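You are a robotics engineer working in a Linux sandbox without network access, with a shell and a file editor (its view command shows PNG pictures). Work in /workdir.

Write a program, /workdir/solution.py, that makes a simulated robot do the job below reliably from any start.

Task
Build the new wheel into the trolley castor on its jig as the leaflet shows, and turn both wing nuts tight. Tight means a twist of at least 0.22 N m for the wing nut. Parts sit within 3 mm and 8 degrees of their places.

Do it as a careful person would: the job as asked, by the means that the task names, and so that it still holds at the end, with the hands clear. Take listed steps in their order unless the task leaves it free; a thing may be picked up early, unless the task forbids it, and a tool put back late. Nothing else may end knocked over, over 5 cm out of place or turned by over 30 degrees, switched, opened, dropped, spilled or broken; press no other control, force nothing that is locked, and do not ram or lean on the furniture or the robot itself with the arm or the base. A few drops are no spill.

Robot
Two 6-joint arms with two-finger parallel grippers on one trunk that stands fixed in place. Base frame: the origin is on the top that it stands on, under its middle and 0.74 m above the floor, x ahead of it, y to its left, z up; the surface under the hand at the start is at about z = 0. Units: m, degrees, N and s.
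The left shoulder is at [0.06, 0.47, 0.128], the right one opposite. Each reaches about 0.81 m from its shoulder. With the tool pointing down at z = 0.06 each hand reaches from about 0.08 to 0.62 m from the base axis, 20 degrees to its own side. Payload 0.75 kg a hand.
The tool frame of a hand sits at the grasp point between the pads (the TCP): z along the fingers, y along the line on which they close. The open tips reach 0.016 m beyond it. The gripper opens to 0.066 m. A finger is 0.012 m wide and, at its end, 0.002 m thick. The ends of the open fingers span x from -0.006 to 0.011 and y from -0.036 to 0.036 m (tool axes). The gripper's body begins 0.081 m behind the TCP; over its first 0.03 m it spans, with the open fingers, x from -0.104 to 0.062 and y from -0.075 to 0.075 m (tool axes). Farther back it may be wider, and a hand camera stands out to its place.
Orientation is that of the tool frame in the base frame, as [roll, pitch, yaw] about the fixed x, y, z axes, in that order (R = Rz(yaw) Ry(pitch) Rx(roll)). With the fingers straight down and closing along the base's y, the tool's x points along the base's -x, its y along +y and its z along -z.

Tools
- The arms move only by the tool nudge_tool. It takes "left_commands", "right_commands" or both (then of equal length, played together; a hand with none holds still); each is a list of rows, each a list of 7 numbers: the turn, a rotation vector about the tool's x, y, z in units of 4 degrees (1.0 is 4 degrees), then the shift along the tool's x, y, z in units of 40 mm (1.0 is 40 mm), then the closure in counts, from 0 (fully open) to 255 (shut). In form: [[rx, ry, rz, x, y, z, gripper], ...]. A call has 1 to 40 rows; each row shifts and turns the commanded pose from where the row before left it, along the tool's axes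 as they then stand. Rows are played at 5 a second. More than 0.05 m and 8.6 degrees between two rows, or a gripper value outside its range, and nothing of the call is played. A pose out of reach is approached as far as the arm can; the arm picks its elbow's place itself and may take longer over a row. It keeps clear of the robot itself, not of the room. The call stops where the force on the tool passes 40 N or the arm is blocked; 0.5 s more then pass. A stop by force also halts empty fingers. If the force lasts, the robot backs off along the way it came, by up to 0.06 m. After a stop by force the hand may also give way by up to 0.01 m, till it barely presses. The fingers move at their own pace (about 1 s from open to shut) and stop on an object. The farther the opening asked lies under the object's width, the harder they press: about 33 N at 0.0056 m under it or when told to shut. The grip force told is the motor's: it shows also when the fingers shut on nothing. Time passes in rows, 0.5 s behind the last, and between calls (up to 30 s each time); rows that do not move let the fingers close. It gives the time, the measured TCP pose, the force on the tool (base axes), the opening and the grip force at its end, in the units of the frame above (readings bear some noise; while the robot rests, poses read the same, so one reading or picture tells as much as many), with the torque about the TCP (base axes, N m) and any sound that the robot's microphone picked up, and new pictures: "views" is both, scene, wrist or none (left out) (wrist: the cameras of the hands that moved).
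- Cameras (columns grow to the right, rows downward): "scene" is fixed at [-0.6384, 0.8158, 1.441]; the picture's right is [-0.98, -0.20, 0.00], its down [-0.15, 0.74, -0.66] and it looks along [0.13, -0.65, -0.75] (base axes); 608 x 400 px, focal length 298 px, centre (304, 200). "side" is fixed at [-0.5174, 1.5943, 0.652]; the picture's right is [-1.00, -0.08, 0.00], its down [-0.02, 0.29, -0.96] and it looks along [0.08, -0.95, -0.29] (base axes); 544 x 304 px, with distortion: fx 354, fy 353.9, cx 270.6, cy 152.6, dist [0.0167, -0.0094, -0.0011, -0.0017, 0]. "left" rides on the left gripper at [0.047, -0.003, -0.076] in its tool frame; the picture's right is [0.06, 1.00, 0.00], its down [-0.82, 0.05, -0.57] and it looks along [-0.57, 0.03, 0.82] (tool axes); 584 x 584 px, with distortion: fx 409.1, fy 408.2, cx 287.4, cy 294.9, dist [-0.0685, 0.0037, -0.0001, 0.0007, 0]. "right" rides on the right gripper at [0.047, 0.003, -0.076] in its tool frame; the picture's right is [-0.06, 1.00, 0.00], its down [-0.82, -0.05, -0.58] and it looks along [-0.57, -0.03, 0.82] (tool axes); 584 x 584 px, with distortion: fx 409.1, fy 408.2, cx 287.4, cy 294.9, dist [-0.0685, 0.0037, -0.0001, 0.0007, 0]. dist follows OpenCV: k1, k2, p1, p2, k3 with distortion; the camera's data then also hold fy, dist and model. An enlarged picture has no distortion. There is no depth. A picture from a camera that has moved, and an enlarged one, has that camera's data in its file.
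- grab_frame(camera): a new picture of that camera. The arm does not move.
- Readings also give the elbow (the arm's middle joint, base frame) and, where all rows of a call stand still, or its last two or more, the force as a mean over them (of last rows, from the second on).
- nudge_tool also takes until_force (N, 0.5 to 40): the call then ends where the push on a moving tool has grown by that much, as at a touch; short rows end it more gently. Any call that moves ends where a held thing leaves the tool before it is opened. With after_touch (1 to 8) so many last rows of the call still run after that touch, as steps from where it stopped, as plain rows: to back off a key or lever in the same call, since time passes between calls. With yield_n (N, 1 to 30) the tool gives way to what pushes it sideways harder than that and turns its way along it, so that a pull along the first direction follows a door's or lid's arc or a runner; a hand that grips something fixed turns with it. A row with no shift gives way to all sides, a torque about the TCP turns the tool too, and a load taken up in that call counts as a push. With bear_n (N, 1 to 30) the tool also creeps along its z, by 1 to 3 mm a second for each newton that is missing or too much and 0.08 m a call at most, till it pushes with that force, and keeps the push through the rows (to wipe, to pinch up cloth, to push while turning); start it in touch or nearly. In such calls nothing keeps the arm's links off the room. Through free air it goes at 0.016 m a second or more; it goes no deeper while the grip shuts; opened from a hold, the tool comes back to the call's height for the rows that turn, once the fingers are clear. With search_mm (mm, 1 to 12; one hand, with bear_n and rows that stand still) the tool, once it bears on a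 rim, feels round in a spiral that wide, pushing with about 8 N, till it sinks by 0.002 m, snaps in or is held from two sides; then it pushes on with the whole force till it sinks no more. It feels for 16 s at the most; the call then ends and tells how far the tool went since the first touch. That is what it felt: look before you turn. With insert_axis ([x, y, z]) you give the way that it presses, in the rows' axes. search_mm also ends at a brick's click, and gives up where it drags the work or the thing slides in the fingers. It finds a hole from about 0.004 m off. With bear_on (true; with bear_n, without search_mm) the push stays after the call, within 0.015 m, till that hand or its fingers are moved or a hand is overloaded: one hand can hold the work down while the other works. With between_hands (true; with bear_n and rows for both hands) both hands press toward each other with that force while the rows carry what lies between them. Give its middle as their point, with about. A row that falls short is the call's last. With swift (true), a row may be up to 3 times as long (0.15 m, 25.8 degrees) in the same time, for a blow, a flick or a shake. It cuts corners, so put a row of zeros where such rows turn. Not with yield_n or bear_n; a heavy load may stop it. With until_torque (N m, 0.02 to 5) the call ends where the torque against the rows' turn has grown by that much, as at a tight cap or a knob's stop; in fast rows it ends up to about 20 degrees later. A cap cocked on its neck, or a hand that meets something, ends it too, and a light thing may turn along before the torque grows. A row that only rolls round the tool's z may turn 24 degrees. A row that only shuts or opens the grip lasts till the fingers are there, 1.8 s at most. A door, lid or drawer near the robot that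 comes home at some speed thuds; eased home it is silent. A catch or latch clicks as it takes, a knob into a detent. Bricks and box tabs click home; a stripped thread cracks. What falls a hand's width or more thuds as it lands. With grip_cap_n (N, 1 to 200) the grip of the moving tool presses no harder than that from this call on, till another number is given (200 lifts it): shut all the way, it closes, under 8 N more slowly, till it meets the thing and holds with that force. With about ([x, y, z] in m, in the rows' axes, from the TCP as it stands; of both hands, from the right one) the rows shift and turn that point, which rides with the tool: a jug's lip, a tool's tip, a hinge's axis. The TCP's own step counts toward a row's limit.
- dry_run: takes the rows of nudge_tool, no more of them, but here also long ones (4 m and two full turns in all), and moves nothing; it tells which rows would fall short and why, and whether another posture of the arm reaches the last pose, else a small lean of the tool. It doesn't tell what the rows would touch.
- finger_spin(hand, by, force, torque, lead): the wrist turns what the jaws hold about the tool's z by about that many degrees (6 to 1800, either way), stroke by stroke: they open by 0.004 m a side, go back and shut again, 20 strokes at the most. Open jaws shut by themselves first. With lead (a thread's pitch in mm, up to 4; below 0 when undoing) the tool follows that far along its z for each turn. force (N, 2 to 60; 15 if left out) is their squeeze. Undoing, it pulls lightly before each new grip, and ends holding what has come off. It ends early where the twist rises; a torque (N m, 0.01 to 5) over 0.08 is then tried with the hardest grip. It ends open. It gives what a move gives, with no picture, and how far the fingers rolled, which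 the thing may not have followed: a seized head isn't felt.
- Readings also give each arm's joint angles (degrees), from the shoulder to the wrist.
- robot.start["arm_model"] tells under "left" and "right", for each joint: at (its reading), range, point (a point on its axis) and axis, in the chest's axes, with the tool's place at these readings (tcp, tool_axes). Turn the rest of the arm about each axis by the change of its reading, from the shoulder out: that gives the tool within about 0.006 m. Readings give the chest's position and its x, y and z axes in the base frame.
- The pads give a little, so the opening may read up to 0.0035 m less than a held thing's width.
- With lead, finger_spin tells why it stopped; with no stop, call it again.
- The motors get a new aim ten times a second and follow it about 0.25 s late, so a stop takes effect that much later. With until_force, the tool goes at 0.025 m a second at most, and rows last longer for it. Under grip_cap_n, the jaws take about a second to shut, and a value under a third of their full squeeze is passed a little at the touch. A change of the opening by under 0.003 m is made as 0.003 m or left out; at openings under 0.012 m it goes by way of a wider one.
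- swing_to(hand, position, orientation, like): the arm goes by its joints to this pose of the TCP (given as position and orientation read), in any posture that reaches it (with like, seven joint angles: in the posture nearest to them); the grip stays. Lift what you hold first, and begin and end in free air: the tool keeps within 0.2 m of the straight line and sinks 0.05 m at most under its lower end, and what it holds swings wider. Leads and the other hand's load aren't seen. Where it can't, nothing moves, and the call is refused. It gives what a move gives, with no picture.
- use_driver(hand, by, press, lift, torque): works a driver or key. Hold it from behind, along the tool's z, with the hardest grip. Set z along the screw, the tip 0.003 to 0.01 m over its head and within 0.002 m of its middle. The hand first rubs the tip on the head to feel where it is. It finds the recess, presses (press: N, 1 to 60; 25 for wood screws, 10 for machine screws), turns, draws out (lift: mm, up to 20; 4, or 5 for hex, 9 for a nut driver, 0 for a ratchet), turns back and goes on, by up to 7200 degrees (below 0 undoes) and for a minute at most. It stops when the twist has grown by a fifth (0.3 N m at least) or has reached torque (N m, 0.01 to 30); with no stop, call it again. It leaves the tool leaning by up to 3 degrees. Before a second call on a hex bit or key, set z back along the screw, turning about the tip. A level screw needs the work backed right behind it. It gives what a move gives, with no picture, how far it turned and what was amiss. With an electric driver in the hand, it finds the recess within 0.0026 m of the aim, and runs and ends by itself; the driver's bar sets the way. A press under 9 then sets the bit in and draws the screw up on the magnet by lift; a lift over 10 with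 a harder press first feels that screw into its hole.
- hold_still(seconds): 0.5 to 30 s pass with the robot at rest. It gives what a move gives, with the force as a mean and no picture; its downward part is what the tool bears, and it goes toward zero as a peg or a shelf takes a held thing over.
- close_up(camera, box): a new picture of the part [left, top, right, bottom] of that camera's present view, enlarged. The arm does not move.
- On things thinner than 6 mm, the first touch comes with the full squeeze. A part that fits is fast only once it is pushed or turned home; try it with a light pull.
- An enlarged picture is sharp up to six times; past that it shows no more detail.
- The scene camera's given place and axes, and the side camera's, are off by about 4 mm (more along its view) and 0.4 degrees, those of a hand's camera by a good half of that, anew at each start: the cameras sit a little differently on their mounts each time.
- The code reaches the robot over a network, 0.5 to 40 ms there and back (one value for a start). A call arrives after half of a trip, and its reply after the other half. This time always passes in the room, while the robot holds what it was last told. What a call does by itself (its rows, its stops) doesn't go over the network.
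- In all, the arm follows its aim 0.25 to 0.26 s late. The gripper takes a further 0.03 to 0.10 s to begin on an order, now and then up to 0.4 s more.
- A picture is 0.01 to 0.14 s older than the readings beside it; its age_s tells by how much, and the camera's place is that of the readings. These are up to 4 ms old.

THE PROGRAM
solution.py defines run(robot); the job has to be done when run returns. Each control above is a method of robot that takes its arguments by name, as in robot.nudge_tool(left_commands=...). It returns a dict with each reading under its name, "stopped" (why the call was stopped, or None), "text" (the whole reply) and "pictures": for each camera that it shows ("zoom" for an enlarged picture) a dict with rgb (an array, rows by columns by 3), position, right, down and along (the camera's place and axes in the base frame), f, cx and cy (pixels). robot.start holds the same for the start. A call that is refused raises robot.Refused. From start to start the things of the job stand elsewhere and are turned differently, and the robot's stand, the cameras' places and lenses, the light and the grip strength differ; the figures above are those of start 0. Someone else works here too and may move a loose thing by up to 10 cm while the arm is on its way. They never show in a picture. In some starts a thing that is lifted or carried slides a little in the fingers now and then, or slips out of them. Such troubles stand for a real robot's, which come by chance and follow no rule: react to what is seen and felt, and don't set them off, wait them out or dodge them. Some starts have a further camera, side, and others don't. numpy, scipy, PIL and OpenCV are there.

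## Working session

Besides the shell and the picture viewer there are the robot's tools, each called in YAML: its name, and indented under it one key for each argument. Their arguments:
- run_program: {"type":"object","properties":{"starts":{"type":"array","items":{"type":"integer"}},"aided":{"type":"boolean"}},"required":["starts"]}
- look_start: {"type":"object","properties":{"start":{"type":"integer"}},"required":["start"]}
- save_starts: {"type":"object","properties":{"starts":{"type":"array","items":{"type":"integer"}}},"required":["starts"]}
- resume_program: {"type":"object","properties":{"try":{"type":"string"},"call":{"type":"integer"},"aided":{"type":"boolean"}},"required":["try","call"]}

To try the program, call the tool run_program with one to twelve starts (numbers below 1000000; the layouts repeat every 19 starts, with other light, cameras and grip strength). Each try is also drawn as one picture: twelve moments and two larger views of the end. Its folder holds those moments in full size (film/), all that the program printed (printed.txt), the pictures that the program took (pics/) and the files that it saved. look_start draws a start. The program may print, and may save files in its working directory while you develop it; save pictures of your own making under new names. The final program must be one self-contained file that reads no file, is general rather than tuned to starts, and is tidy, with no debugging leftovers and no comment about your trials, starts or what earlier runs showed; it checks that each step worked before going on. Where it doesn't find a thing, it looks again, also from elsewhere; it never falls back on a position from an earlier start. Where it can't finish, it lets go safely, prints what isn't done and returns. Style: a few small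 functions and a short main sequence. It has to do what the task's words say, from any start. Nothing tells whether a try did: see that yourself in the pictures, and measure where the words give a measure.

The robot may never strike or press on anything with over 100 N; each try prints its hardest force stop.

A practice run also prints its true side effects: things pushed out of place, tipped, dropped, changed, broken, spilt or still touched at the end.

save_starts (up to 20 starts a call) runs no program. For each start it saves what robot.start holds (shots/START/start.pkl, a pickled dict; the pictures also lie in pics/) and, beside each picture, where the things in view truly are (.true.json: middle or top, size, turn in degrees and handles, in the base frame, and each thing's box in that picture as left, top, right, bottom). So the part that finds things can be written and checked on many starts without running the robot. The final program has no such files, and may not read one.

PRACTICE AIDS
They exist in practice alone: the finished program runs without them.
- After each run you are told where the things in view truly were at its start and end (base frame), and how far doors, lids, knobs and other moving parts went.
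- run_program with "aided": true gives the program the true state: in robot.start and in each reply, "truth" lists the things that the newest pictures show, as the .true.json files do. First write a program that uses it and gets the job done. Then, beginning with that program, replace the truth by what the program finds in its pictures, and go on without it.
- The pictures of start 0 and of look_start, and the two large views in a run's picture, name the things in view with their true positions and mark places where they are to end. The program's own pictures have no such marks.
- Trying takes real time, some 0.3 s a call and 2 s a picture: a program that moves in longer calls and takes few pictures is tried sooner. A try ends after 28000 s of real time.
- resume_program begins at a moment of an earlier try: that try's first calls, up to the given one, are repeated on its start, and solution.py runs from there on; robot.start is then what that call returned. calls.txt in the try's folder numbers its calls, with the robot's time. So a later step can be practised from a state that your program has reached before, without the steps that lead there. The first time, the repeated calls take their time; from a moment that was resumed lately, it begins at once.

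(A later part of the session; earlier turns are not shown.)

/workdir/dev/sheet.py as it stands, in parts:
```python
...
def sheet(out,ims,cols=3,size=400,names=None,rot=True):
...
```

View /workdir/pics/a.png

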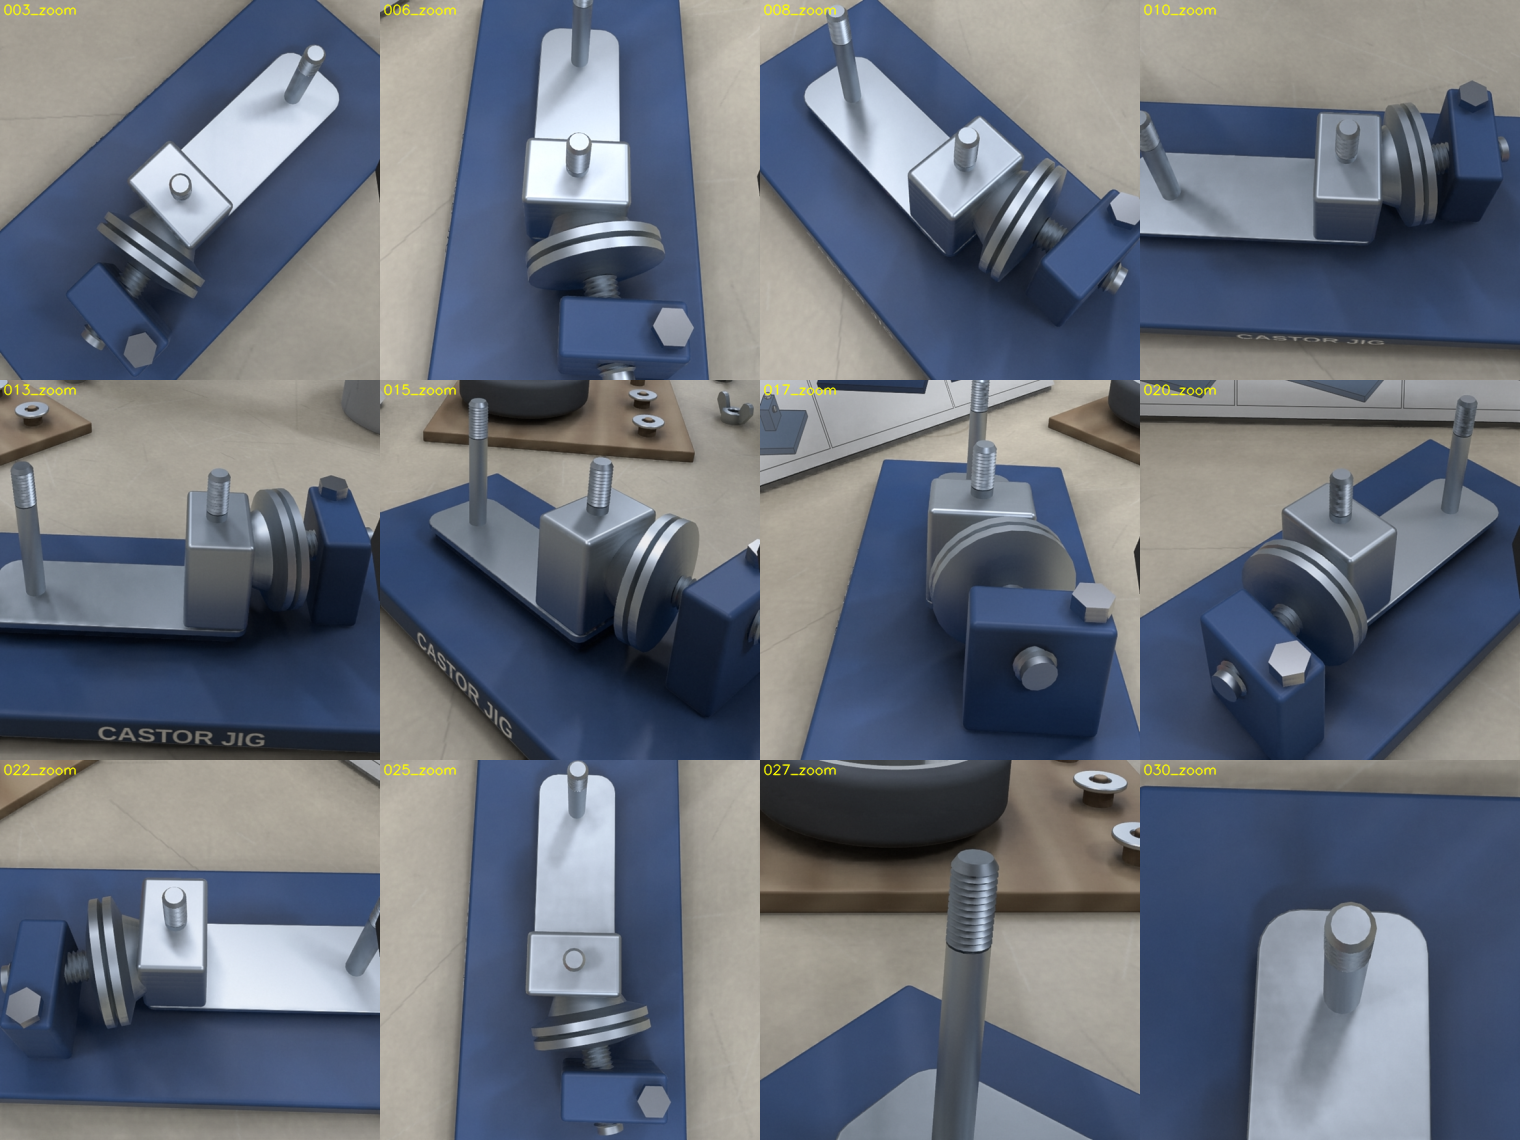

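View /workdir/pics/b.png

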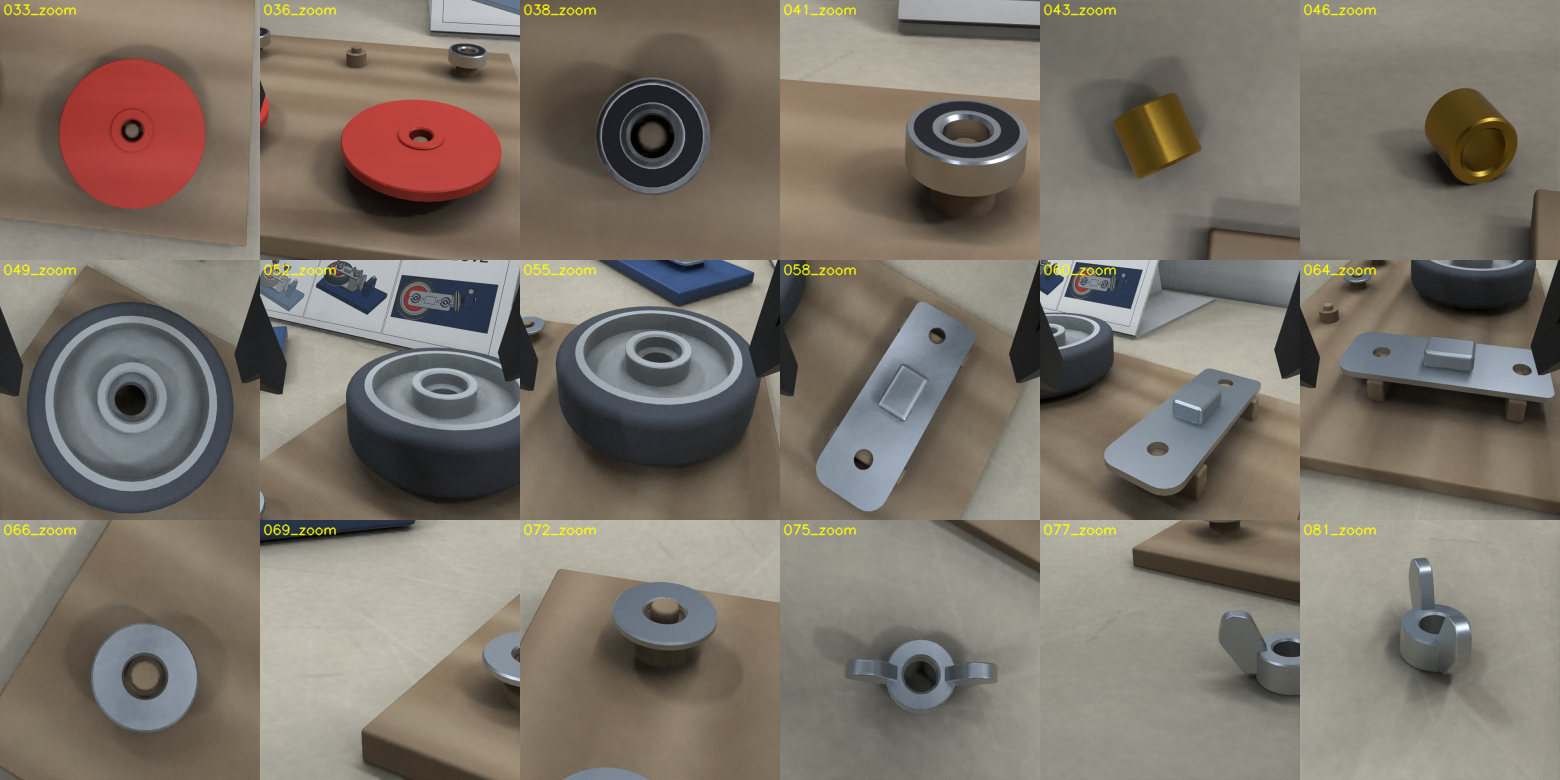

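```bash
cd /workdir; cat > dev/ef.py <<'EOF'
import numpy as np, cv2, pickle
from scipy.spatial.transform import Rotation as Rot
from scipy.optimize import least_squares
def rv(v): return Rot.from_rotvec(v).as_matrix()
def Rz(d): return rv([0,0,np.radians(d)])
def camR(p):
    R=np.stack([p['right'],p['down'],p['along']],1); u,_,v=np.linalg.svd(R); return u@v
def pix(p,X):
    x=X[...,0]/X[...,2]; y=X[...,1]/X[...,2]
    k=p.get('dist',np.zeros(5)); r2=x*x+y*y; s=1+k[0]*r2+k[1]*r2*r2
    xd=x*s+2*k[2]*x*y+k[3]*(r2+2*x*x); yd=y*s+k[2]*(r2+2*y*y)+2*k[3]*x*y
    return np.stack([p['cx']+p['f']*xd,p['cy']+p.get('fy',p['f'])*yd],-1)
def seg(a,b,n=None,m=0.06):
    a=np.array(a,float);b=np.array(b,float); L=np.linalg.norm(b-a); n=n or max(4,int(L/0.002))
    t=np.linspace(m,1-m,n)[:,None]; return a+(b-a)*t, np.tile((b-a)/L,(n,1))
def circ(c,r,n=48,a0=0,a1=360):
    a=np.radians(np.linspace(a0,a1,n,endpoint=False)); z=0*a
    return np.array(c)+r*np.stack([np.cos(a),np.sin(a),z],1), np.stack([-np.sin(a),np.cos(a),z],1)
def boxsil(c,h,eye,r=0.0,sides=True):
    """silhouette edges of a rounded box, oriented so that the outward normal is known"""
    c=np.array(c,float);h=np.array(h,float)-r;out=[]
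    for ax in range(3):
        if ax==2 and not sides: continue
        i,j=(ax+1)%3,(ax+2)%3
        for si in(-1,1):
            for sj in(-1,1):
                p=c.copy();p[i]+=si*h[i];p[j]+=sj*h[j]
                vi=si*(eye[i]-p[i])>0; vj=sj*(eye[j]-p[j])>0
                if vi!=vj:
                    a=p.copy();b=p.copy();a[ax]-=h[ax];b[ax]+=h[ax]
                    P,T=seg(a,b,n=max(3,int(round(2*(h[ax]+r)/0.003))))
                    n=np.cross(T[0],p-eye);n/=np.linalg.norm(n)
                    if n@(p-c)<0:n=-n;T=-T
                    out.append((P+r*n,T))
    return out
def cat(L): return np.vstack([l[0] for l in L]),np.vstack([l[1] for l in L])
def search(img,u,n,L,signed=False,prior=0.0):
    s=np.arange(-L-2,L+2.01,0.5); t=np.stack([-n[:,1],n[:,0]],1); prof=0
    for o in(-1.5,0,1.5):
        q=(u[:,None]+o*t[:,None]+s[None,:,None]*n[:,None]).astype(np.float32)
        prof=prof+cv2.remap(img,q[...,0],q[...,1],cv2.INTER_LINEAR,borderMode=cv2.BORDER_REPLICATE)/3
    if prof.ndim==2: prof=prof[...,None]
    d=prof[:,4:]-prof[:,:-4]; s=s[2:-2]
    g=d[...,0] if signed else np.linalg.norm(d,axis=2)
    w=g*(1-prior*(s/L)**2)
    pk=(g[:,1:-1]>=g[:,:-2])&(g[:,1:-1]>=g[:,2:])
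    k=np.argmax(np.where(pk,w[:,1:-1],-1e9),1)+1; i=np.arange(len(u))
    a,b,c=g[i,k-1],g[i,k],g[i,k+1]
    off=s[k]+0.25*(a-c)/np.minimum(a-2*b+c,-1e-6)
    H,W=img.shape[:2]; ok=(u[:,0]>3)&(u[:,0]<W-4)&(u[:,1]>3)&(u[:,1]<H-4)&pk.any(1)
    return off,b*ok
def load(run):
    log=pickle.load(open(f'/workdir/runs/{run}/log.pkl','rb')); out=[]; last=None
    for tag,r in log:
        for k,p in (r.get('pictures') or {}).items():
            if k!='zoom': last=(k,r)
            out.append(dict(tag=tag,kind=k,hand=last[0],r=last[1],pic=p))
    return out
def toolpose(r,h): return np.array(r[h+'_position']), Rot.from_euler('xyz', r[h+'_orientation'], degrees=True).as_matrix()
def blue(rgb):
    f=cv2.GaussianBlur(rgb.astype(np.float32),(0,0),0.8)
    return (f[...,2]-f[...,0])/(f[...,2]+f[...,0]+20)
def draw(p,R,t,P,col=(0,255,0),im=None,s=1):
    if im is None: im=cv2.resize(np.ascontiguousarray(p['rgb'][...,::-1]),None,fx=s,fy=s,interpolation=cv2.INTER_CUBIC)
    for q in pix(p,(P-t)@R):
        if np.all(np.abs(q)<5000): cv2.circle(im,tuple(int(round(((x+0.5)*s-0.5)*16)) for x in q),12,col,-1,cv2.LINE_AA,4)
    return im
EOF
cat > dev/t1.py <<'EOF'
import sys; sys.path.insert(0,'/workdir/dev')
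from ef import *; from sheet import sheet
V=[v for v in load('004_start0') if v['tag'] in('jig',)]
RJ=Rz(137);tJ=np.array([0.273,0.055,0])
ims=[];res=[]
for v in V:
    p=v['pic'];R0=RJ.T@camR(p);t0=RJ.T@(p['position']-tJ)
    b=blue(p['rgb']); img=-np.clip(b,-0.1,0.2)
    R,t=R0,t0
    for L in(40,30,20,12,6,3,3):
        P,T=cat(boxsil([0,0,0.006],[0.11,0.05,0.006],t,0.001,False))
        u=pix(p,(P-t)@R);d=pix(p,(P+1e-4*T-t)@R)-u;d/=np.linalg.norm(d,axis=1)[:,None];n=np.stack([d[:,1],-d[:,0]],1)
        off,g=search(img,u,n,L,True)
        q=u+off[:,None]*n
        dark=cv2.dilate((p['rgb'].max(2)<45).astype(np.uint8)*(b<0.15),np.ones((7,7)))
        qi=np.clip(q.round().astype(int),0,583)
        ok=(g>0.08)&(dark[qi[:,1],qi[:,0]]==0)
        def f(x):
            return np.r_[((pix(p,(P[ok]-t-x[3:])@(rv(x[:3])@R))-q[ok])*n[ok]).sum(1), (t+x[3:]-t0)/0.01*L/6]
        x=least_squares(f,np.zeros(6),loss='cauchy',f_scale=L/6,x_scale=[1,1,1,.1,.1,.1]).x
        R=rv(x[:3])@R;t=t+x[3:]
    pt,Rt=toolpose(v['r'],'left')
    dR=RJ@R@camR(p).T
    tcp=RJ@t+tJ+dR@(pt-p['position'])
    print(np.round(v['r']['left_joint angles']),'rot',np.degrees(Rot.from_matrix(dR).as_rotvec()).round(1),'tool',(Rt.T@np.degrees(Rot.from_matrix(dR).as_rotvec())).round(1),'tcp',((tcp-pt)*1000).round(1),ok.sum(),np.median(np.abs(f(x)[:-3])).round(2))
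    ims.append(draw(p,R,t,P[ok])); res.append((R,t))
pickle.dump(res,open('/workdir/dev/jigposes.pkl','wb'))
sheet('/workdir/pics/a.png',ims,5,300)
EOF
python3 dev/t1.py
```

```text
[ 59.  26.   0.  58.  13. 104.  61.] rot [0.6 1.6 0.3] tool [-0.5  1.6 -0.5] tcp [ 5.1  3.  -3.1] 194 0.06
[65. 12.  0. 84.  0. 85. 20.] rot [0.7 1.6 0.9] tool [ 0.7  1.6 -0.9] tcp [ 4.7  0.9 -3.7] 206 0.06
[ 60.  12.   0.  84.  -0.  85. -30.] rot [-0.4  2.3  0.8] tool [ 2.3 -0.4 -0.8] tcp [ 4.1  1.9 -3.7] 194 0.1
[ 56.  18.   0.  74.  -0.  87. -78.] rot [-1.6  2.8  0.7] tool [ 0.8 -3.1 -0.7] tcp [ 2.9  6.7 -4.8] 164 0.14
[  39.   19.    0.   84.   25.   80. -101.] rot [-2.5  4.7 -0.8] tool [ 1.7 -5.1  0. ] tcp [12.2  4.4 -5.1] 95 0.2
[ 43.  -6.   0. 123.  30.  47. -65.] rot [-0.6  1.8  1.1] tool [ 1.  -0.6 -1.9] tcp [ 2.4  0.  -0. ] 120 0.08
[ 77. -12.   0. 128. -25.  40.  48.] rot [0.8 1.2 1.7] tool [-0.6  1.4 -1.7] tcp [ 6.5  4.5 -4. ] 167 0.06
[ 84.  12.   0.  90. -21.  76.  89.] rot [1.8 0.6 1.3] tool [-2.2  0.6 -0.6] tcp [ 5.1  4.7 -5.2] 152 0.1
[ 69.  26.   0.  62.  -0.  92. 114.] rot [1.7 0.4 0.5] tool [-1.5 -0.9 -0.5] tcp [-0.1  3.8 -4.5] 178 0.11
[ 61.  41.   0.  32.   6. 125.  19.] rot [0.5 1.4 0.1] tool [0.7 1.4 0.1] tcp [ 5.   1.7 -3.1] 212 0.08
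```

View /workdir/pics/a.png

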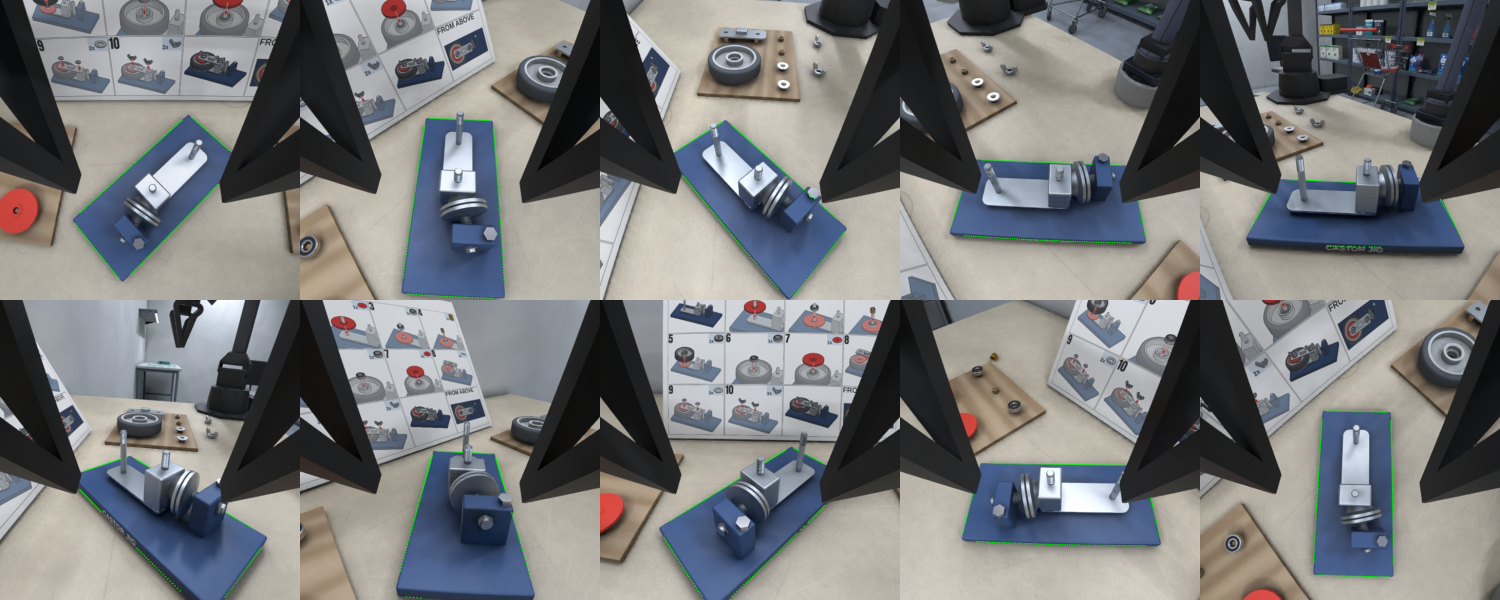

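```bash
cd /workdir; cat > dev/t2.py <<'EOF'
import sys; sys.path.insert(0,'/workdir/dev')
from ef import *; from sheet import sheet
A=load('004_start0')
Z=[v for v in A if v['tag']=='jig_z']; F=[v for v in A if v['tag']=='jig']
poses=pickle.load(open('dev/jigposes.pkl','rb'))
def zpose(i):
    R,t=poses[i]; return R@camR(F[i]['pic']).T@camR(Z[i]['pic']),t
print(np.degrees(Rot.from_matrix(camR(F[0]['pic']).T@camR(Z[0]['pic'])).as_rotvec()),{k:v for k,v in Z[0]['pic'].items() if k!='rgb'})
def tri(obs):
    def f(X):
        o=[]
        for i,(x,y) in obs.items():
            R,t=zpose(i); o+=list(pix(Z[i]['pic'],(X-t)@R)-(583-np.array([x,y])*584/380))
        return o
    s=least_squares(f,[0,0,0.05]); return (s.x*1000).round(1),np.abs(s.fun).max().round(1)
print('axle tip',tri({0:(315,53),2:(76,12),9:(197,10)}))
print('axle foot',tri({0:(293,97),1:(201,62),2:(91,96),9:(197,52)}))
print('stud tip',tri({0:(180,184),1:(199,142),2:(206,135),9:(193,198)}))
print('c1',tri({0:(130,179),1:(147,141),2:(150,176),9:(148,173)}))
print('c2',tri({0:(172,143),1:(248,141),2:(221,117),9:(240,173)}))
EOF
python3 dev/t2.py; python3 -c "
import cv2
a=cv2.imread('runs/004_start0/pics/013_zoom.png');b=cv2.imread('runs/004_start0/pics/003_zoom.png');c=cv2.imread('runs/004_start0/pics/002_left.png')
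import numpy as np
cv2.imwrite('pics/a.png',np.hstack([cv2.rotate(x,cv2.ROTATE_180) for x in (a,b)]))"
```

```text
[ 2.68355292e-03  1.53958752e-04 -5.55064603e-08] {'position': array([0.228 , 0.0518, 0.2973]), 'right': array([-0.0538,  0.9984,  0.0173]), 'down': array([0.9368, 0.0444, 0.3472]), 'along': array([ 0.3458,  0.0348, -0.9376]), 'f': 932.5, 'cx': 307.5, 'cy': 475.3, 'age_s': 0.048}
axle tip (array([-61.3,  -0.7,  78.3]), np.float64(4.1))
axle foot (array([-61.1,   0. ,  20.2]), np.float64(4.2))
stud tip (array([ 9. , -0.4, 78.5]), np.float64(5.1))
c1 (array([  6.9, -18.1,  68.4]), np.float64(47.6))
c2 (array([ 4.5,  7. , 80.2]), np.float64(68.5))
```

View /workdir/pics/a.png

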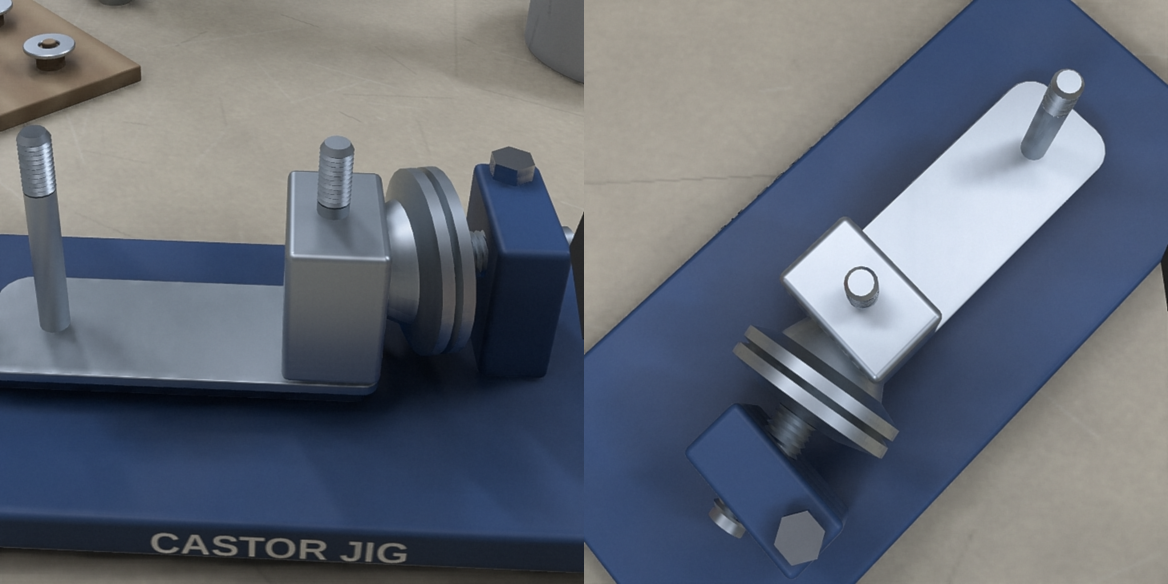

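```bash
cd /workdir; cat > dev/t3.py <<'EOF'
import sys; sys.path.insert(0,'/workdir/dev')
from ef import *; from sheet import sheet
A=load('004_start0')
Z=[v for v in A if v['tag']=='jig_z']; F=[v for v in A if v['tag']=='jig']
poses=[(R,t+[0,0,0.0036]) for R,t in pickle.load(open('dev/jigposes.pkl','rb'))]
names=['hb','rb','zp','px0','pw','bx0','bx1','bw','zb','ax','sx','zt','rt','ra']
G=np.array([15.6,1,24,-77,18,-3,21,18,63,-61,9,82,3,4.])
def cylsil(x,y,r,z0,z1,eye,n):
    d=np.array([eye[0]-x,eye[1]-y]);D=np.linalg.norm(d);d/=D;out=[]
    if D<2*r: D=2*r
    for s in(-1,1):
        c=r/D; o=r*(c*d+s*np.sqrt(1-c*c)*np.array([-d[1],d[0]]))
        out.append(seg([x+o[0],y+o[1],z0],[x+o[0],y+o[1],z1],n))
    return out
def model(g,eye):
    hb,rb,zp,px0,pw,bx0,bx1,bw,zb,ax,sx,zt,rt,ra=g/1000
    base=boxsil([0,0,hb/2],[0.11,0.05,hb/2],eye,rb,False)
    base=[b for b in base if b[0][0,2]>hb/2]
    inner=[seg([px0+0.01,s*pw,zp],[-0.03,s*pw,zp],14) for s in(-1,1) if s*eye[1]<pw]
    if eye[0]>px0: inner+=[seg([px0,-0.01,zp],[px0,0.01,zp],10)]
    inner+=[circ([ax,0,zt],rt,20),circ([sx,0,zt],rt,20)]
    if np.hypot(eye[0]-ax,eye[1])>0.06: inner+=cylsil(ax,0,ra,0.035,0.06,eye,10)
    blk=boxsil([(bx0+bx1)/2,0,(zp+zb)/2],[(bx1-bx0)/2,bw,(zb-zp)/2],eye,0.0015,False)
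    inner+=[(b[0][:8],b[1][:8]) if False else b for b in blk if b[0][0,2]>0.05]
    return cat(base),cat(inner)
def match(p,R,t,P,T,L,img,signed):
    u=pix(p,(P-t)@R);d=pix(p,(P+1e-4*T-t)@R)-u;d/=np.linalg.norm(d,axis=1)[:,None];n=np.stack([d[:,1],-d[:,0]],1)
    off,g=search(img,u,n,L,signed,0.4); q=u+off[:,None]*n
    dark=cv2.dilate((p['rgb'].max(2)<45).astype(np.uint8)*(blue(p['rgb'])<0.15),np.ones((7,7)))
    qi=np.clip(q.round().astype(int),0,583)
    return q,n,(g>(0.08 if signed else 14))&(dark[qi[:,1],qi[:,0]]==0)
use=[0,1,2,3,5,6,7,8,9]
for L in(8,6,4,3,2,2):
    M=[]
    for i in use:
        R,t=poses[i]; b,inn=model(G,t); eye=t.copy()
        pf,pz=F[i]['pic'],Z[i]['pic']
        M.append((eye,len(b[0]),len(inn[0]),match(pf,R,t,*b,L,cv2.GaussianBlur(pf['rgb'].astype(np.float32),(0,0),0.7),False),match(pz,R,t,*inn,L*1.5,cv2.GaussianBlur(pz['rgb'].astype(np.float32),(0,0),0.7),False)))
    def f(x):
        g=x[:len(G)];o=[]
        for k,i in enumerate(use):
            R,t=poses[i];d=x[len(G)+6*k:][:6];R=rv(d[:3]/100)@R;t=t+d[3:]/1000
            eye,nb,ni,mb,mi=M[k];b,inn=model(g,eye)
            for p,P,(q,n,ok) in((F[i]['pic'],b[0],mb),(Z[i]['pic'],inn[0],mi)):
                if len(P)!=len(q): P=np.resize(P,(len(q),3))
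                o.append(((pix(p,(P[ok]-t)@R)-q[ok])*n[ok]).sum(1))
        o.append([(g[11]-82)*30,(g[1]-1)*30]);o.append((g-G)*0.3);o.append(x[len(G):]*0.1)
        return np.concatenate(o)
    s=least_squares(f,np.r_[G,np.zeros(6*len(use))],loss='cauchy',f_scale=L/5,max_nfev=12)
    G=s.x[:len(G)]
    for k,i in enumerate(use):
        R,t=poses[i];d=s.x[len(G)+6*k:][:6];poses[i]=(rv(d[:3]/100)@R,t+d[3:]/1000)
    print(L,dict(zip(names,G.round(2).tolist())),np.median(np.abs(s.fun)).round(3))
RJ=Rz(137);tJ=np.array([0.273,0.055,0])
for i in use:
    v=F[i];p=v['pic'];R,t=poses[i]
    pt,Rt=toolpose(v['r'],'left')
    dR=RJ@R@camR(p).T
    tcp=RJ@t+tJ+dR@(pt-p['position'])
    print(np.round(v['r']['left_joint angles']),'rot',np.degrees(Rot.from_matrix(dR).as_rotvec()).round(1),'tool',(Rt.T@np.degrees(Rot.from_matrix(dR).as_rotvec())).round(1),'tcp',((tcp-pt)*1000).round(1))
sheet('/workdir/pics/a.png',[draw(Z[i]['pic'],*poses[i],model(G,poses[i][1])[1][0]) for i in (0,2,3,5,7,8)],3,500)
EOF
python3 dev/t3.py
```

```text
8 {'hb': 15.49, 'rb': 0.98, 'zp': 25.11, 'px0': -78.37, 'pw': 17.87, 'bx0': -1.25, 'bx1': 21.83, 'bw': 17.34, 'zb': 63.9, 'ax': -61.36, 'sx': 9.08, 'zt': 82.01, 'rt': 3.08, 'ra': 3.92} 0.344
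6 {'hb': 12.97, 'rb': 1.0, 'zp': 24.04, 'px0': -77.58, 'pw': 17.78, 'bx0': -0.55, 'bx1': 21.98, 'bw': 16.94, 'zb': 63.05, 'ax': -59.72, 'sx': 10.2, 'zt': 82.0, 'rt': 2.98, 'ra': 3.86} 0.146
4 {'hb': 13.03, 'rb': 1.0, 'zp': 24.08, 'px0': -77.59, 'pw': 17.77, 'bx0': -0.74, 'bx1': 22.11, 'bw': 17.04, 'zb': 62.87, 'ax': -59.74, 'sx': 10.14, 'zt': 82.0, 'rt': 2.97, 'ra': 3.86} 0.101
3 {'hb': 13.06, 'rb': 1.0, 'zp': 24.11, 'px0': -77.58, 'pw': 17.77, 'bx0': -0.77, 'bx1': 22.15, 'bw': 17.08, 'zb': 62.82, 'ax': -59.75, 'sx': 10.15, 'zt': 82.0, 'rt': 2.97, 'ra': 3.86} 0.09
2 {'hb': 13.14, 'rb': 1.0, 'zp': 24.15, 'px0': -77.59, 'pw': 17.77, 'bx0': -0.82, 'bx1': 22.19, 'bw': 17.1, 'zb': 62.79, 'ax': -59.77, 'sx': 10.15, 'zt': 82.0, 'rt': 2.98, 'ra': 3.86} 0.086
2 {'hb': 13.14, 'rb': 1.0, 'zp': 24.14, 'px0': -77.59, 'pw': 17.77, 'bx0': -0.82, 'bx1': 22.18, 'bw': 17.1, 'zb': 62.78, 'ax': -59.77, 'sx': 10.15, 'zt': 82.0, 'rt': 2.98, 'ra': 3.86} 0.086
[ 59.  26.   0.  58.  13. 104.  61.] rot [0.5 1.6 0.3] tool [-0.4  1.6 -0.4] tcp [ 4.9  3.7 -2.4]
[65. 12.  0. 84.  0. 85. 20.] rot [0.6 1.5 0.8] tool [ 0.6  1.5 -0.8] tcp [ 4.2  1.  -3.1]
[ 60.  12.   0.  84.  -0.  85. -30.] rot [0.3 1.3 0.8] tool [ 1.3  0.3 -0.8] tcp [ 0.6 -0.5 -2.9]
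[ 56.  18.   0.  74.  -0.  87. -78.] rot [-0.1  1.3  0.8] tool [ 0.9 -1.  -0.8] tcp [-2.6  0.8 -2.8]
[ 43.  -6.   0. 123.  30.  47. -65.] rot [-0.3  1.4  1. ] tool [ 0.7 -0.3 -1.6] tcp [ 1.7 -2.7  0.9]
[ 77. -12.   0. 128. -25.  40.  48.] rot [1.  1.1 1.7] tool [-0.8  1.5 -1.5] tcp [ 7.   3.5 -2.8]
[ 84.  12.   0.  90. -21.  76.  89.] rot [1.1 1.4 1.4] tool [-1.5  1.4 -0.9] tcp [ 7.7  6.7 -3. ]
[ 69.  26.   0.  62.  -0.  92. 114.] rot [0.5 1.8 0.7] tool [-1.7  0.9 -0.7] tcp [ 5.   7.9 -2.5]
[ 61.  41.   0.  32.   6. 125.  19.] rot [0.5 1.3 0.1] tool [0.6 1.3 0.1] tcp [ 4.4  1.6 -2.4]
```

View /workdir/pics/a.png

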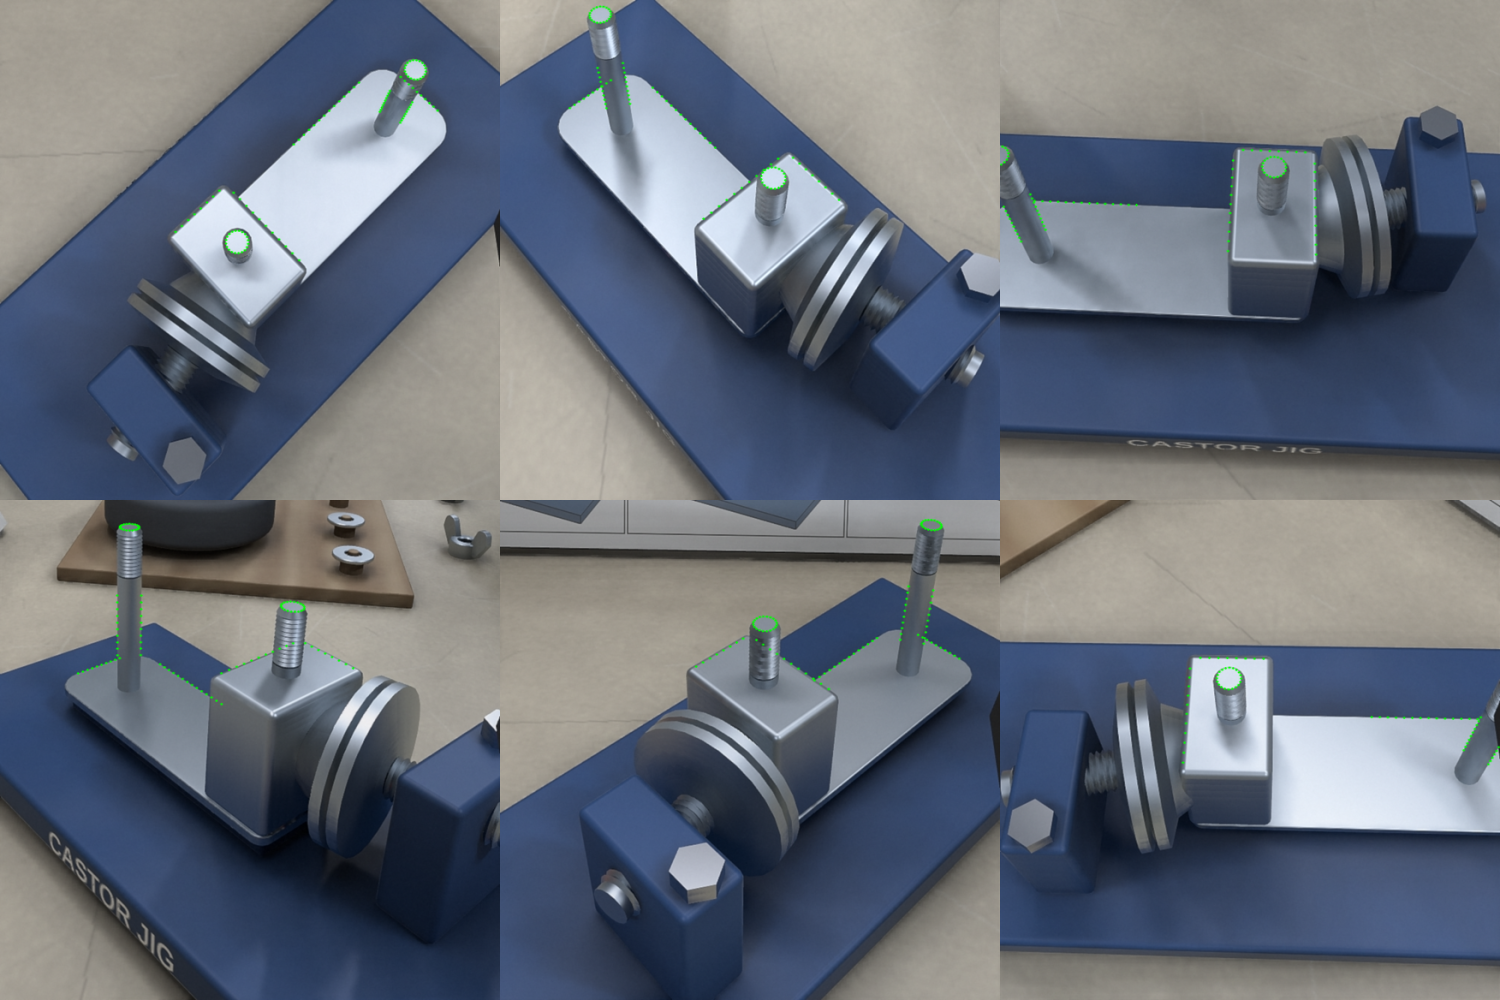

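```bash
cd /workdir; cat > dev/kin.py <<'EOF'
import numpy as np
from scipy.spatial.transform import Rotation as Rot
def rv(v): return Rot.from_rotvec(v).as_matrix()
class Kin:
    def __init__(s,start,h):
        m=start['arm_model'][h]; s.use=[0,1,3,4,5,6]
        s.at=np.radians(m['at'])[s.use]; s.pt=np.array(m['point'])[s.use]+start['chest position']
        s.ax=np.array(m['axis'])[s.use]; s.ax/=np.linalg.norm(s.ax,axis=1)[:,None]
        s.tcp=np.array(m['tcp'])+start['chest position']; u,_,v=np.linalg.svd(np.array(m['tool_axes']).T); s.R=u@v
        s.lim=np.radians(m['range'])[s.use]
    def fk(s,q,full=False):
        R=np.eye(3);t=np.zeros(3);P=[];A=[]
        for i in range(6):
            P.append(R@s.pt[i]+t);A.append(R@s.ax[i])
            Q=rv(s.ax[i]*(q[i]-s.at[i])); t=t+R@(s.pt[i]-Q@s.pt[i]);R=R@Q
        p=R@s.tcp+t;A=np.array(A);P=np.array(P)
        J=np.vstack([np.cross(A,p-P).T,A.T])
        return (p,R@s.R,J,P,A) if full else (p,R@s.R,J)
    def ik(s,p,R,q):
        q=np.array(q,float)
        for i in range(40):
            p1,R1,J=s.fk(q);e=np.r_[p-p1,Rot.from_matrix(R@R1.T).as_rotvec()]
            if np.abs(e).max()<1e-6:break
            d=np.linalg.solve(J.T@J+1e-6*np.eye(6),J.T@e); q+=d*min(1,0.3/np.abs(d).max())
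        return q
EOF
cat > dev/t4.py <<'EOF'
import sys; sys.path.insert(0,'/workdir/dev')
from ef import *; from kin import *; import re
np.set_printoptions(suppress=True,linewidth=200)
st=pickle.load(open('shots/0/start.pkl','rb')); K={h:Kin(st,h) for h in('left','right')}
log=[r for t,r in pickle.load(open('runs/003_start0/log.pkl','rb')) if 'left_position' in r and 'zoom' not in r.get('pictures',{})]
lines=[l for l in open('runs/003_start0/printed.txt') if l.startswith('GO')]
print(len(log),len(lines)); print([k for k in log[0].keys()])
prev=None
for r,l in zip(log,lines):
    h=l.split()[1]; k=K[h]; q=np.radians(r[h+'_joint angles'])[k.use]
    p,R=toolpose(r,h); pf,Rf,J=k.fk(q)
    pc=np.array([float(x) for x in re.search(r'\[(.*?)\]',l).group(1).split()])
    rot=np.array([float(x) for x in re.search(r'rot \[(.*?)\]',l).group(1).split()])
    Rc=rv(np.radians(rot)).T@R
    qm=k.ik(p,R,q);qc=k.ik(pc,Rc,q)
    print(h,'fk err',((pf-p)*1000).round(1),'moved',np.degrees(qm-prev).round(2) if prev is not None else '','cmd-meas',np.degrees(qc-qm).round(2));prev=qm
EOF
python3 dev/t4.py
```

```text
35 35
['stopped', 'text', 't', 'left_position', 'left_orientation', 'left_contact_force', 'left_wrist_torque', 'left_grip_width', 'left_grip_force', 'left_joint angles', 'left_elbow', 'right_position', 'right_orientation', 'right_contact_force', 'right_wrist_torque', 'right_grip_width', 'right_grip_force', 'right_joint angles', 'right_elbow', "right joints allow a turn about the tool's z of", 'chest position', 'chest axes', 'truth', 'pictures']
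right fk err [ 0.3 -0.3  0.2] moved  cmd-meas [ 0.19 -0.55  0.29  0.01 -0.09  0.19]
left fk err [ 0.4  0.4 -0.6] moved [  9.28  24.27 -24.63 -18.26  -8.08  12.73] cmd-meas [-0.13  0.45 -0.47 -0.2  -0.29 -0.23]
left fk err [-0.5  0.1 -0.1] moved [ -0.08   0.18 -13.7    0.24  12.63  -4.36] cmd-meas [-0.04  0.46 -0.46  0.15 -0.08 -0.1 ]
left fk err [ 0.2  0.3 -0.1] moved [-14.3  -30.54  52.25  17.82 -12.66 -13.43] cmd-meas [-0.36 -0.44  0.46  0.21 -0.11 -0.41]
left fk err [-0.1  0.4 -0. ] moved [ 37.21  -8.46  29.78 -36.19 -18.17  58.5 ] cmd-meas [ 0.33  0.31  0.51  0.21  0.03 -0.13]
left fk err [0.3 0.  0.3] moved [-33.92  14.99 -15.82  36.4   -3.04 -55.58] cmd-meas [ 0.1   0.69 -0.62  0.02  0.57  0.39]
left fk err [-0.1  0.3 -0.2] moved [ -3.4   -6.67 -12.43   0.06  20.3   -2.81] cmd-meas [-0.24 -0.3  -1.07 -0.05  0.8  -0.53]
left fk err [-0.2  0.4 -0.4] moved [  9.37  27.71 -35.93  -0.08   7.52   9.4 ] cmd-meas [ 0.01  0.61 -1.03  0.03  0.55 -0.29]
left fk err [0.2 0.3 0.1] moved [ 0.03  0.26 -0.51 -0.09  0.19  0.04] cmd-meas [-0.12  0.45 -0.68  0.12  0.41 -0.44]
left fk err [ 0.1  0.5 -0.4] moved [-0.    0.07 -0.14  0.    0.07 -0.  ] cmd-meas [-0.23  0.49 -0.69  0.12  0.39 -0.55]
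left fk err [ 0.4  0.1 -0.7] moved [ 0.01 -0.01 -0.   -0.    0.01  0.01] cmd-meas [-0.35  0.61 -0.85  0.12  0.43 -0.67]
left fk err [ 0.1 -0.1 -0.1] moved [-0.14  0.17 -0.3   0.    0.12 -0.24] cmd-meas [-0.32  0.54 -0.71  0.12  0.36 -0.53]
left fk err [0.3 0.3 0.2] moved [-0.15  0.17 -0.23  0.    0.06 -0.05] cmd-meas [-0.28  0.48 -0.64  0.12  0.35 -0.6 ]
left fk err [0.3 0.4 0.2] moved [ 0.01  0.02 -0.03 -0.    0.01  0.01] cmd-meas [-0.18  0.36 -0.46  0.12  0.29 -0.49]
left fk err [0.2 0.4 0.2] moved [-0.01  0.01 -0.02  0.    0.01 -0.01] cmd-meas [-0.06  0.24 -0.29  0.12  0.23 -0.37]
left fk err [0.2 0.4 0.2] moved [0. 0. 0. 0. 0. 0.] cmd-meas [ 0.05  0.14 -0.13  0.12  0.18 -0.26]
left fk err [0.4 0.4 0.1] moved [ 0.11 -0.02  0.01 -0.    0.01  0.11] cmd-meas [ 0.05  0.05  0.02  0.12  0.12 -0.27]
left fk err [ 0.1  0.3 -0.6] moved [ 0.05  0.02 -0.03 -0.    0.01  0.05] cmd-meas [ 0.1  -0.07  0.21  0.12  0.06 -0.21]
left fk err [ 0.   0.2 -0.6] moved [ 0.19 -0.01  0.02 -0.   -0.01  0.19] cmd-meas [ 0.02 -0.16  0.34  0.12  0.01 -0.29]
left fk err [ 0.   0.2 -0.5] moved [-0.    0.    0.02 -0.   -0.02  0.  ] cmd-meas [-0.04 -0.34  0.58  0.12 -0.05 -0.36]
left fk err [-0.   0.4 -0.6] moved [-0.02  0.03  0.24  0.07  0.   -0.03] cmd-meas [-0.09 -0.53  0.59  0.05 -0.14 -0.4 ]
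left fk err [ 0.2  0.3 -0.4] moved [ 0.03 -0.05  0.21 -0.05 -0.07  0.04] cmd-meas [-0.19 -0.66  0.63  0.1  -0.14 -0.51]
left fk err [ 0.2  0.6 -0.6] moved [ 0.03  0.08  0.35 -0.03  0.02  0.04] cmd-meas [-0.3  -0.9   0.53  0.14 -0.25 -0.61]
left fk err [ 0.2  0.5 -0.5] moved [-0.01 -0.01  0.04 -0.   -0.03 -0.11] cmd-meas [-0.22 -0.72  0.24  0.14 -0.14 -0.44]
left fk err [ 0.2  0.5 -0.5] moved [0. 0. 0. 0. 0. 0.] cmd-meas [-0.16 -0.55 -0.02  0.14 -0.05 -0.37]
left fk err [ 0.2  0.5 -0.5] moved [0. 0. 0. 0. 0. 0.] cmd-meas [-0.09 -0.38 -0.27  0.14  0.03 -0.31]
left fk err [ 0.1  0.5 -0.6] moved [-0.03  0.02 -0.15  0.05  0.04  0.06] cmd-meas [ 0.01 -0.23 -0.37  0.09  0.07 -0.3 ]
left fk err [ 0.2  0.3 -0.6] moved [ 0.01 -0.08  0.02 -0.03 -0.08  0.02] cmd-meas [ 0.06  0.02 -0.65  0.12  0.23 -0.25]
left fk err [ 0.2 -0.  -0.3] moved [ 0.07  0.01 -0.17  0.02 -0.06  0.06] cmd-meas [-0.    0.06 -0.17  0.1  -0.06 -0.32]
left fk err [-0.  -0.  -0.1] moved [-0.05  0.02  0.01  0.07 -0.34 -0.06] cmd-meas [ 0.05  0.1   0.12  0.03 -0.08 -0.26]
left fk err [ 0.1  0.2 -0.2] moved [ 0.04 -0.02  0.02 -0.02 -0.35  0.04] cmd-meas [ 0.01  0.18  0.41  0.05 -0.09 -0.3 ]
left fk err [ 0.1  0.2 -0.2] moved [0. 0. 0. 0. 0. 0.] cmd-meas [ 0.01  0.12  0.11  0.05  0.27 -0.3 ]
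left fk err [ 0.2  0.1 -0.2] moved [-0.01  0.02 -0.03  0.02  0.37 -0.01] cmd-meas [ 0.02  0.05 -0.17  0.03  0.26 -0.29]
left fk err [-0.   0.1 -0.2] moved [ 0.01  0.03 -0.15 -0.07  0.42  0.02] cmd-meas [ 0.01 -0.03 -0.34  0.1   0.2  -0.31]
left fk err [ 0.1 -0.2 -0.2] moved [-0.01 -0.06 -0.21  0.    0.26 -0.01] cmd-meas [ 0.01 -0.03 -0.44  0.1   0.3  -0.3 ]
```

```bash
cd /workdir; cat > dev/t5.py <<'EOF'
import sys; sys.path.insert(0,'/workdir/dev')
from ef import *; from sheet import sheet
np.set_printoptions(suppress=True,linewidth=200)
ims=[];names=[]
for s in range(19):
    st=pickle.load(open(f'shots/{s}/start.pkl','rb'))
    o=[]
    for h in('left','right'):
        p=st['pictures'][h];pt,Rt=toolpose(st,h)
        o+=[(Rt.T@(p['position']-pt)*1000).round(1),Rot.from_matrix(Rt.T@camR(p)).as_euler('xyz',degrees=True).round(1),p['f'],p['cx'],p['cy'],p['dist'][0],p['rgb'].shape[0],st[h+'_grip_width']]
        if h=='left' or s<5: ims.append(p['rgb'][...,::-1].copy());names.append(f'{s}{h[0]}')
    if s<7: print(s,*o)
sheet('pics/a.png',ims,6,250,names)
EOF
python3 dev/t5.py
```

```text
0 [ 47.7  -4.1 -75.7] [-35.   -0.   86.6] 409.1 287.4 294.9 -0.0685 584 0.0661 [ 47.4   3.  -75.9] [-35.1  -0.   93.4] 409.1 287.4 294.9 -0.0685 584 0.0661
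1 [ 48.   -4.1 -75.7] [-35.   -0.   86.6] 409.1 287.4 294.9 -0.0685 584 0.066 [ 46.8   3.5 -75.9] [-35.   -0.1  93.4] 409.1 287.4 294.9 -0.0685 584 0.066
2 [ 48.   -3.9 -75.8] [-35.1   0.   86.7] 409.1 287.4 294.9 -0.0685 584 0.0661 [ 47.1   3.  -76. ] [-35.1  -0.   93.4] 409.1 287.4 294.9 -0.0685 584 0.0661
3 [ 47.9  -4.  -75.5] [-35.1   0.   86.6] 409.1 287.4 294.9 -0.0685 584 0.066 [ 47.1   2.7 -75.7] [-35.2  -0.   93.5] 409.1 287.4 294.9 -0.0685 584 0.066
4 [ 48.   -3.9 -75.7] [-35.1   0.   86.6] 409.1 287.4 294.9 -0.0685 584 0.066 [ 47.1   3.1 -75.9] [-35.1   0.   93.5] 409.1 287.4 294.9 -0.0685 584 0.066
5 [ 48.1  -3.9 -75.5] [-35.1   0.1  86.6] 409.1 287.4 294.9 -0.0685 584 0.0659 [ 46.8   2.8 -75.9] [-35.1   0.1  93.5] 409.1 287.4 294.9 -0.0685 584 0.0659
6 [ 48.1  -4.2 -75.7] [-35.2  -0.   86.6] 409.1 287.4 294.9 -0.0685 584 0.0659 [ 46.9   3.  -75.9] [-35.1  -0.   93.4] 409.1 287.4 294.9 -0.0685 584 0.0659
```

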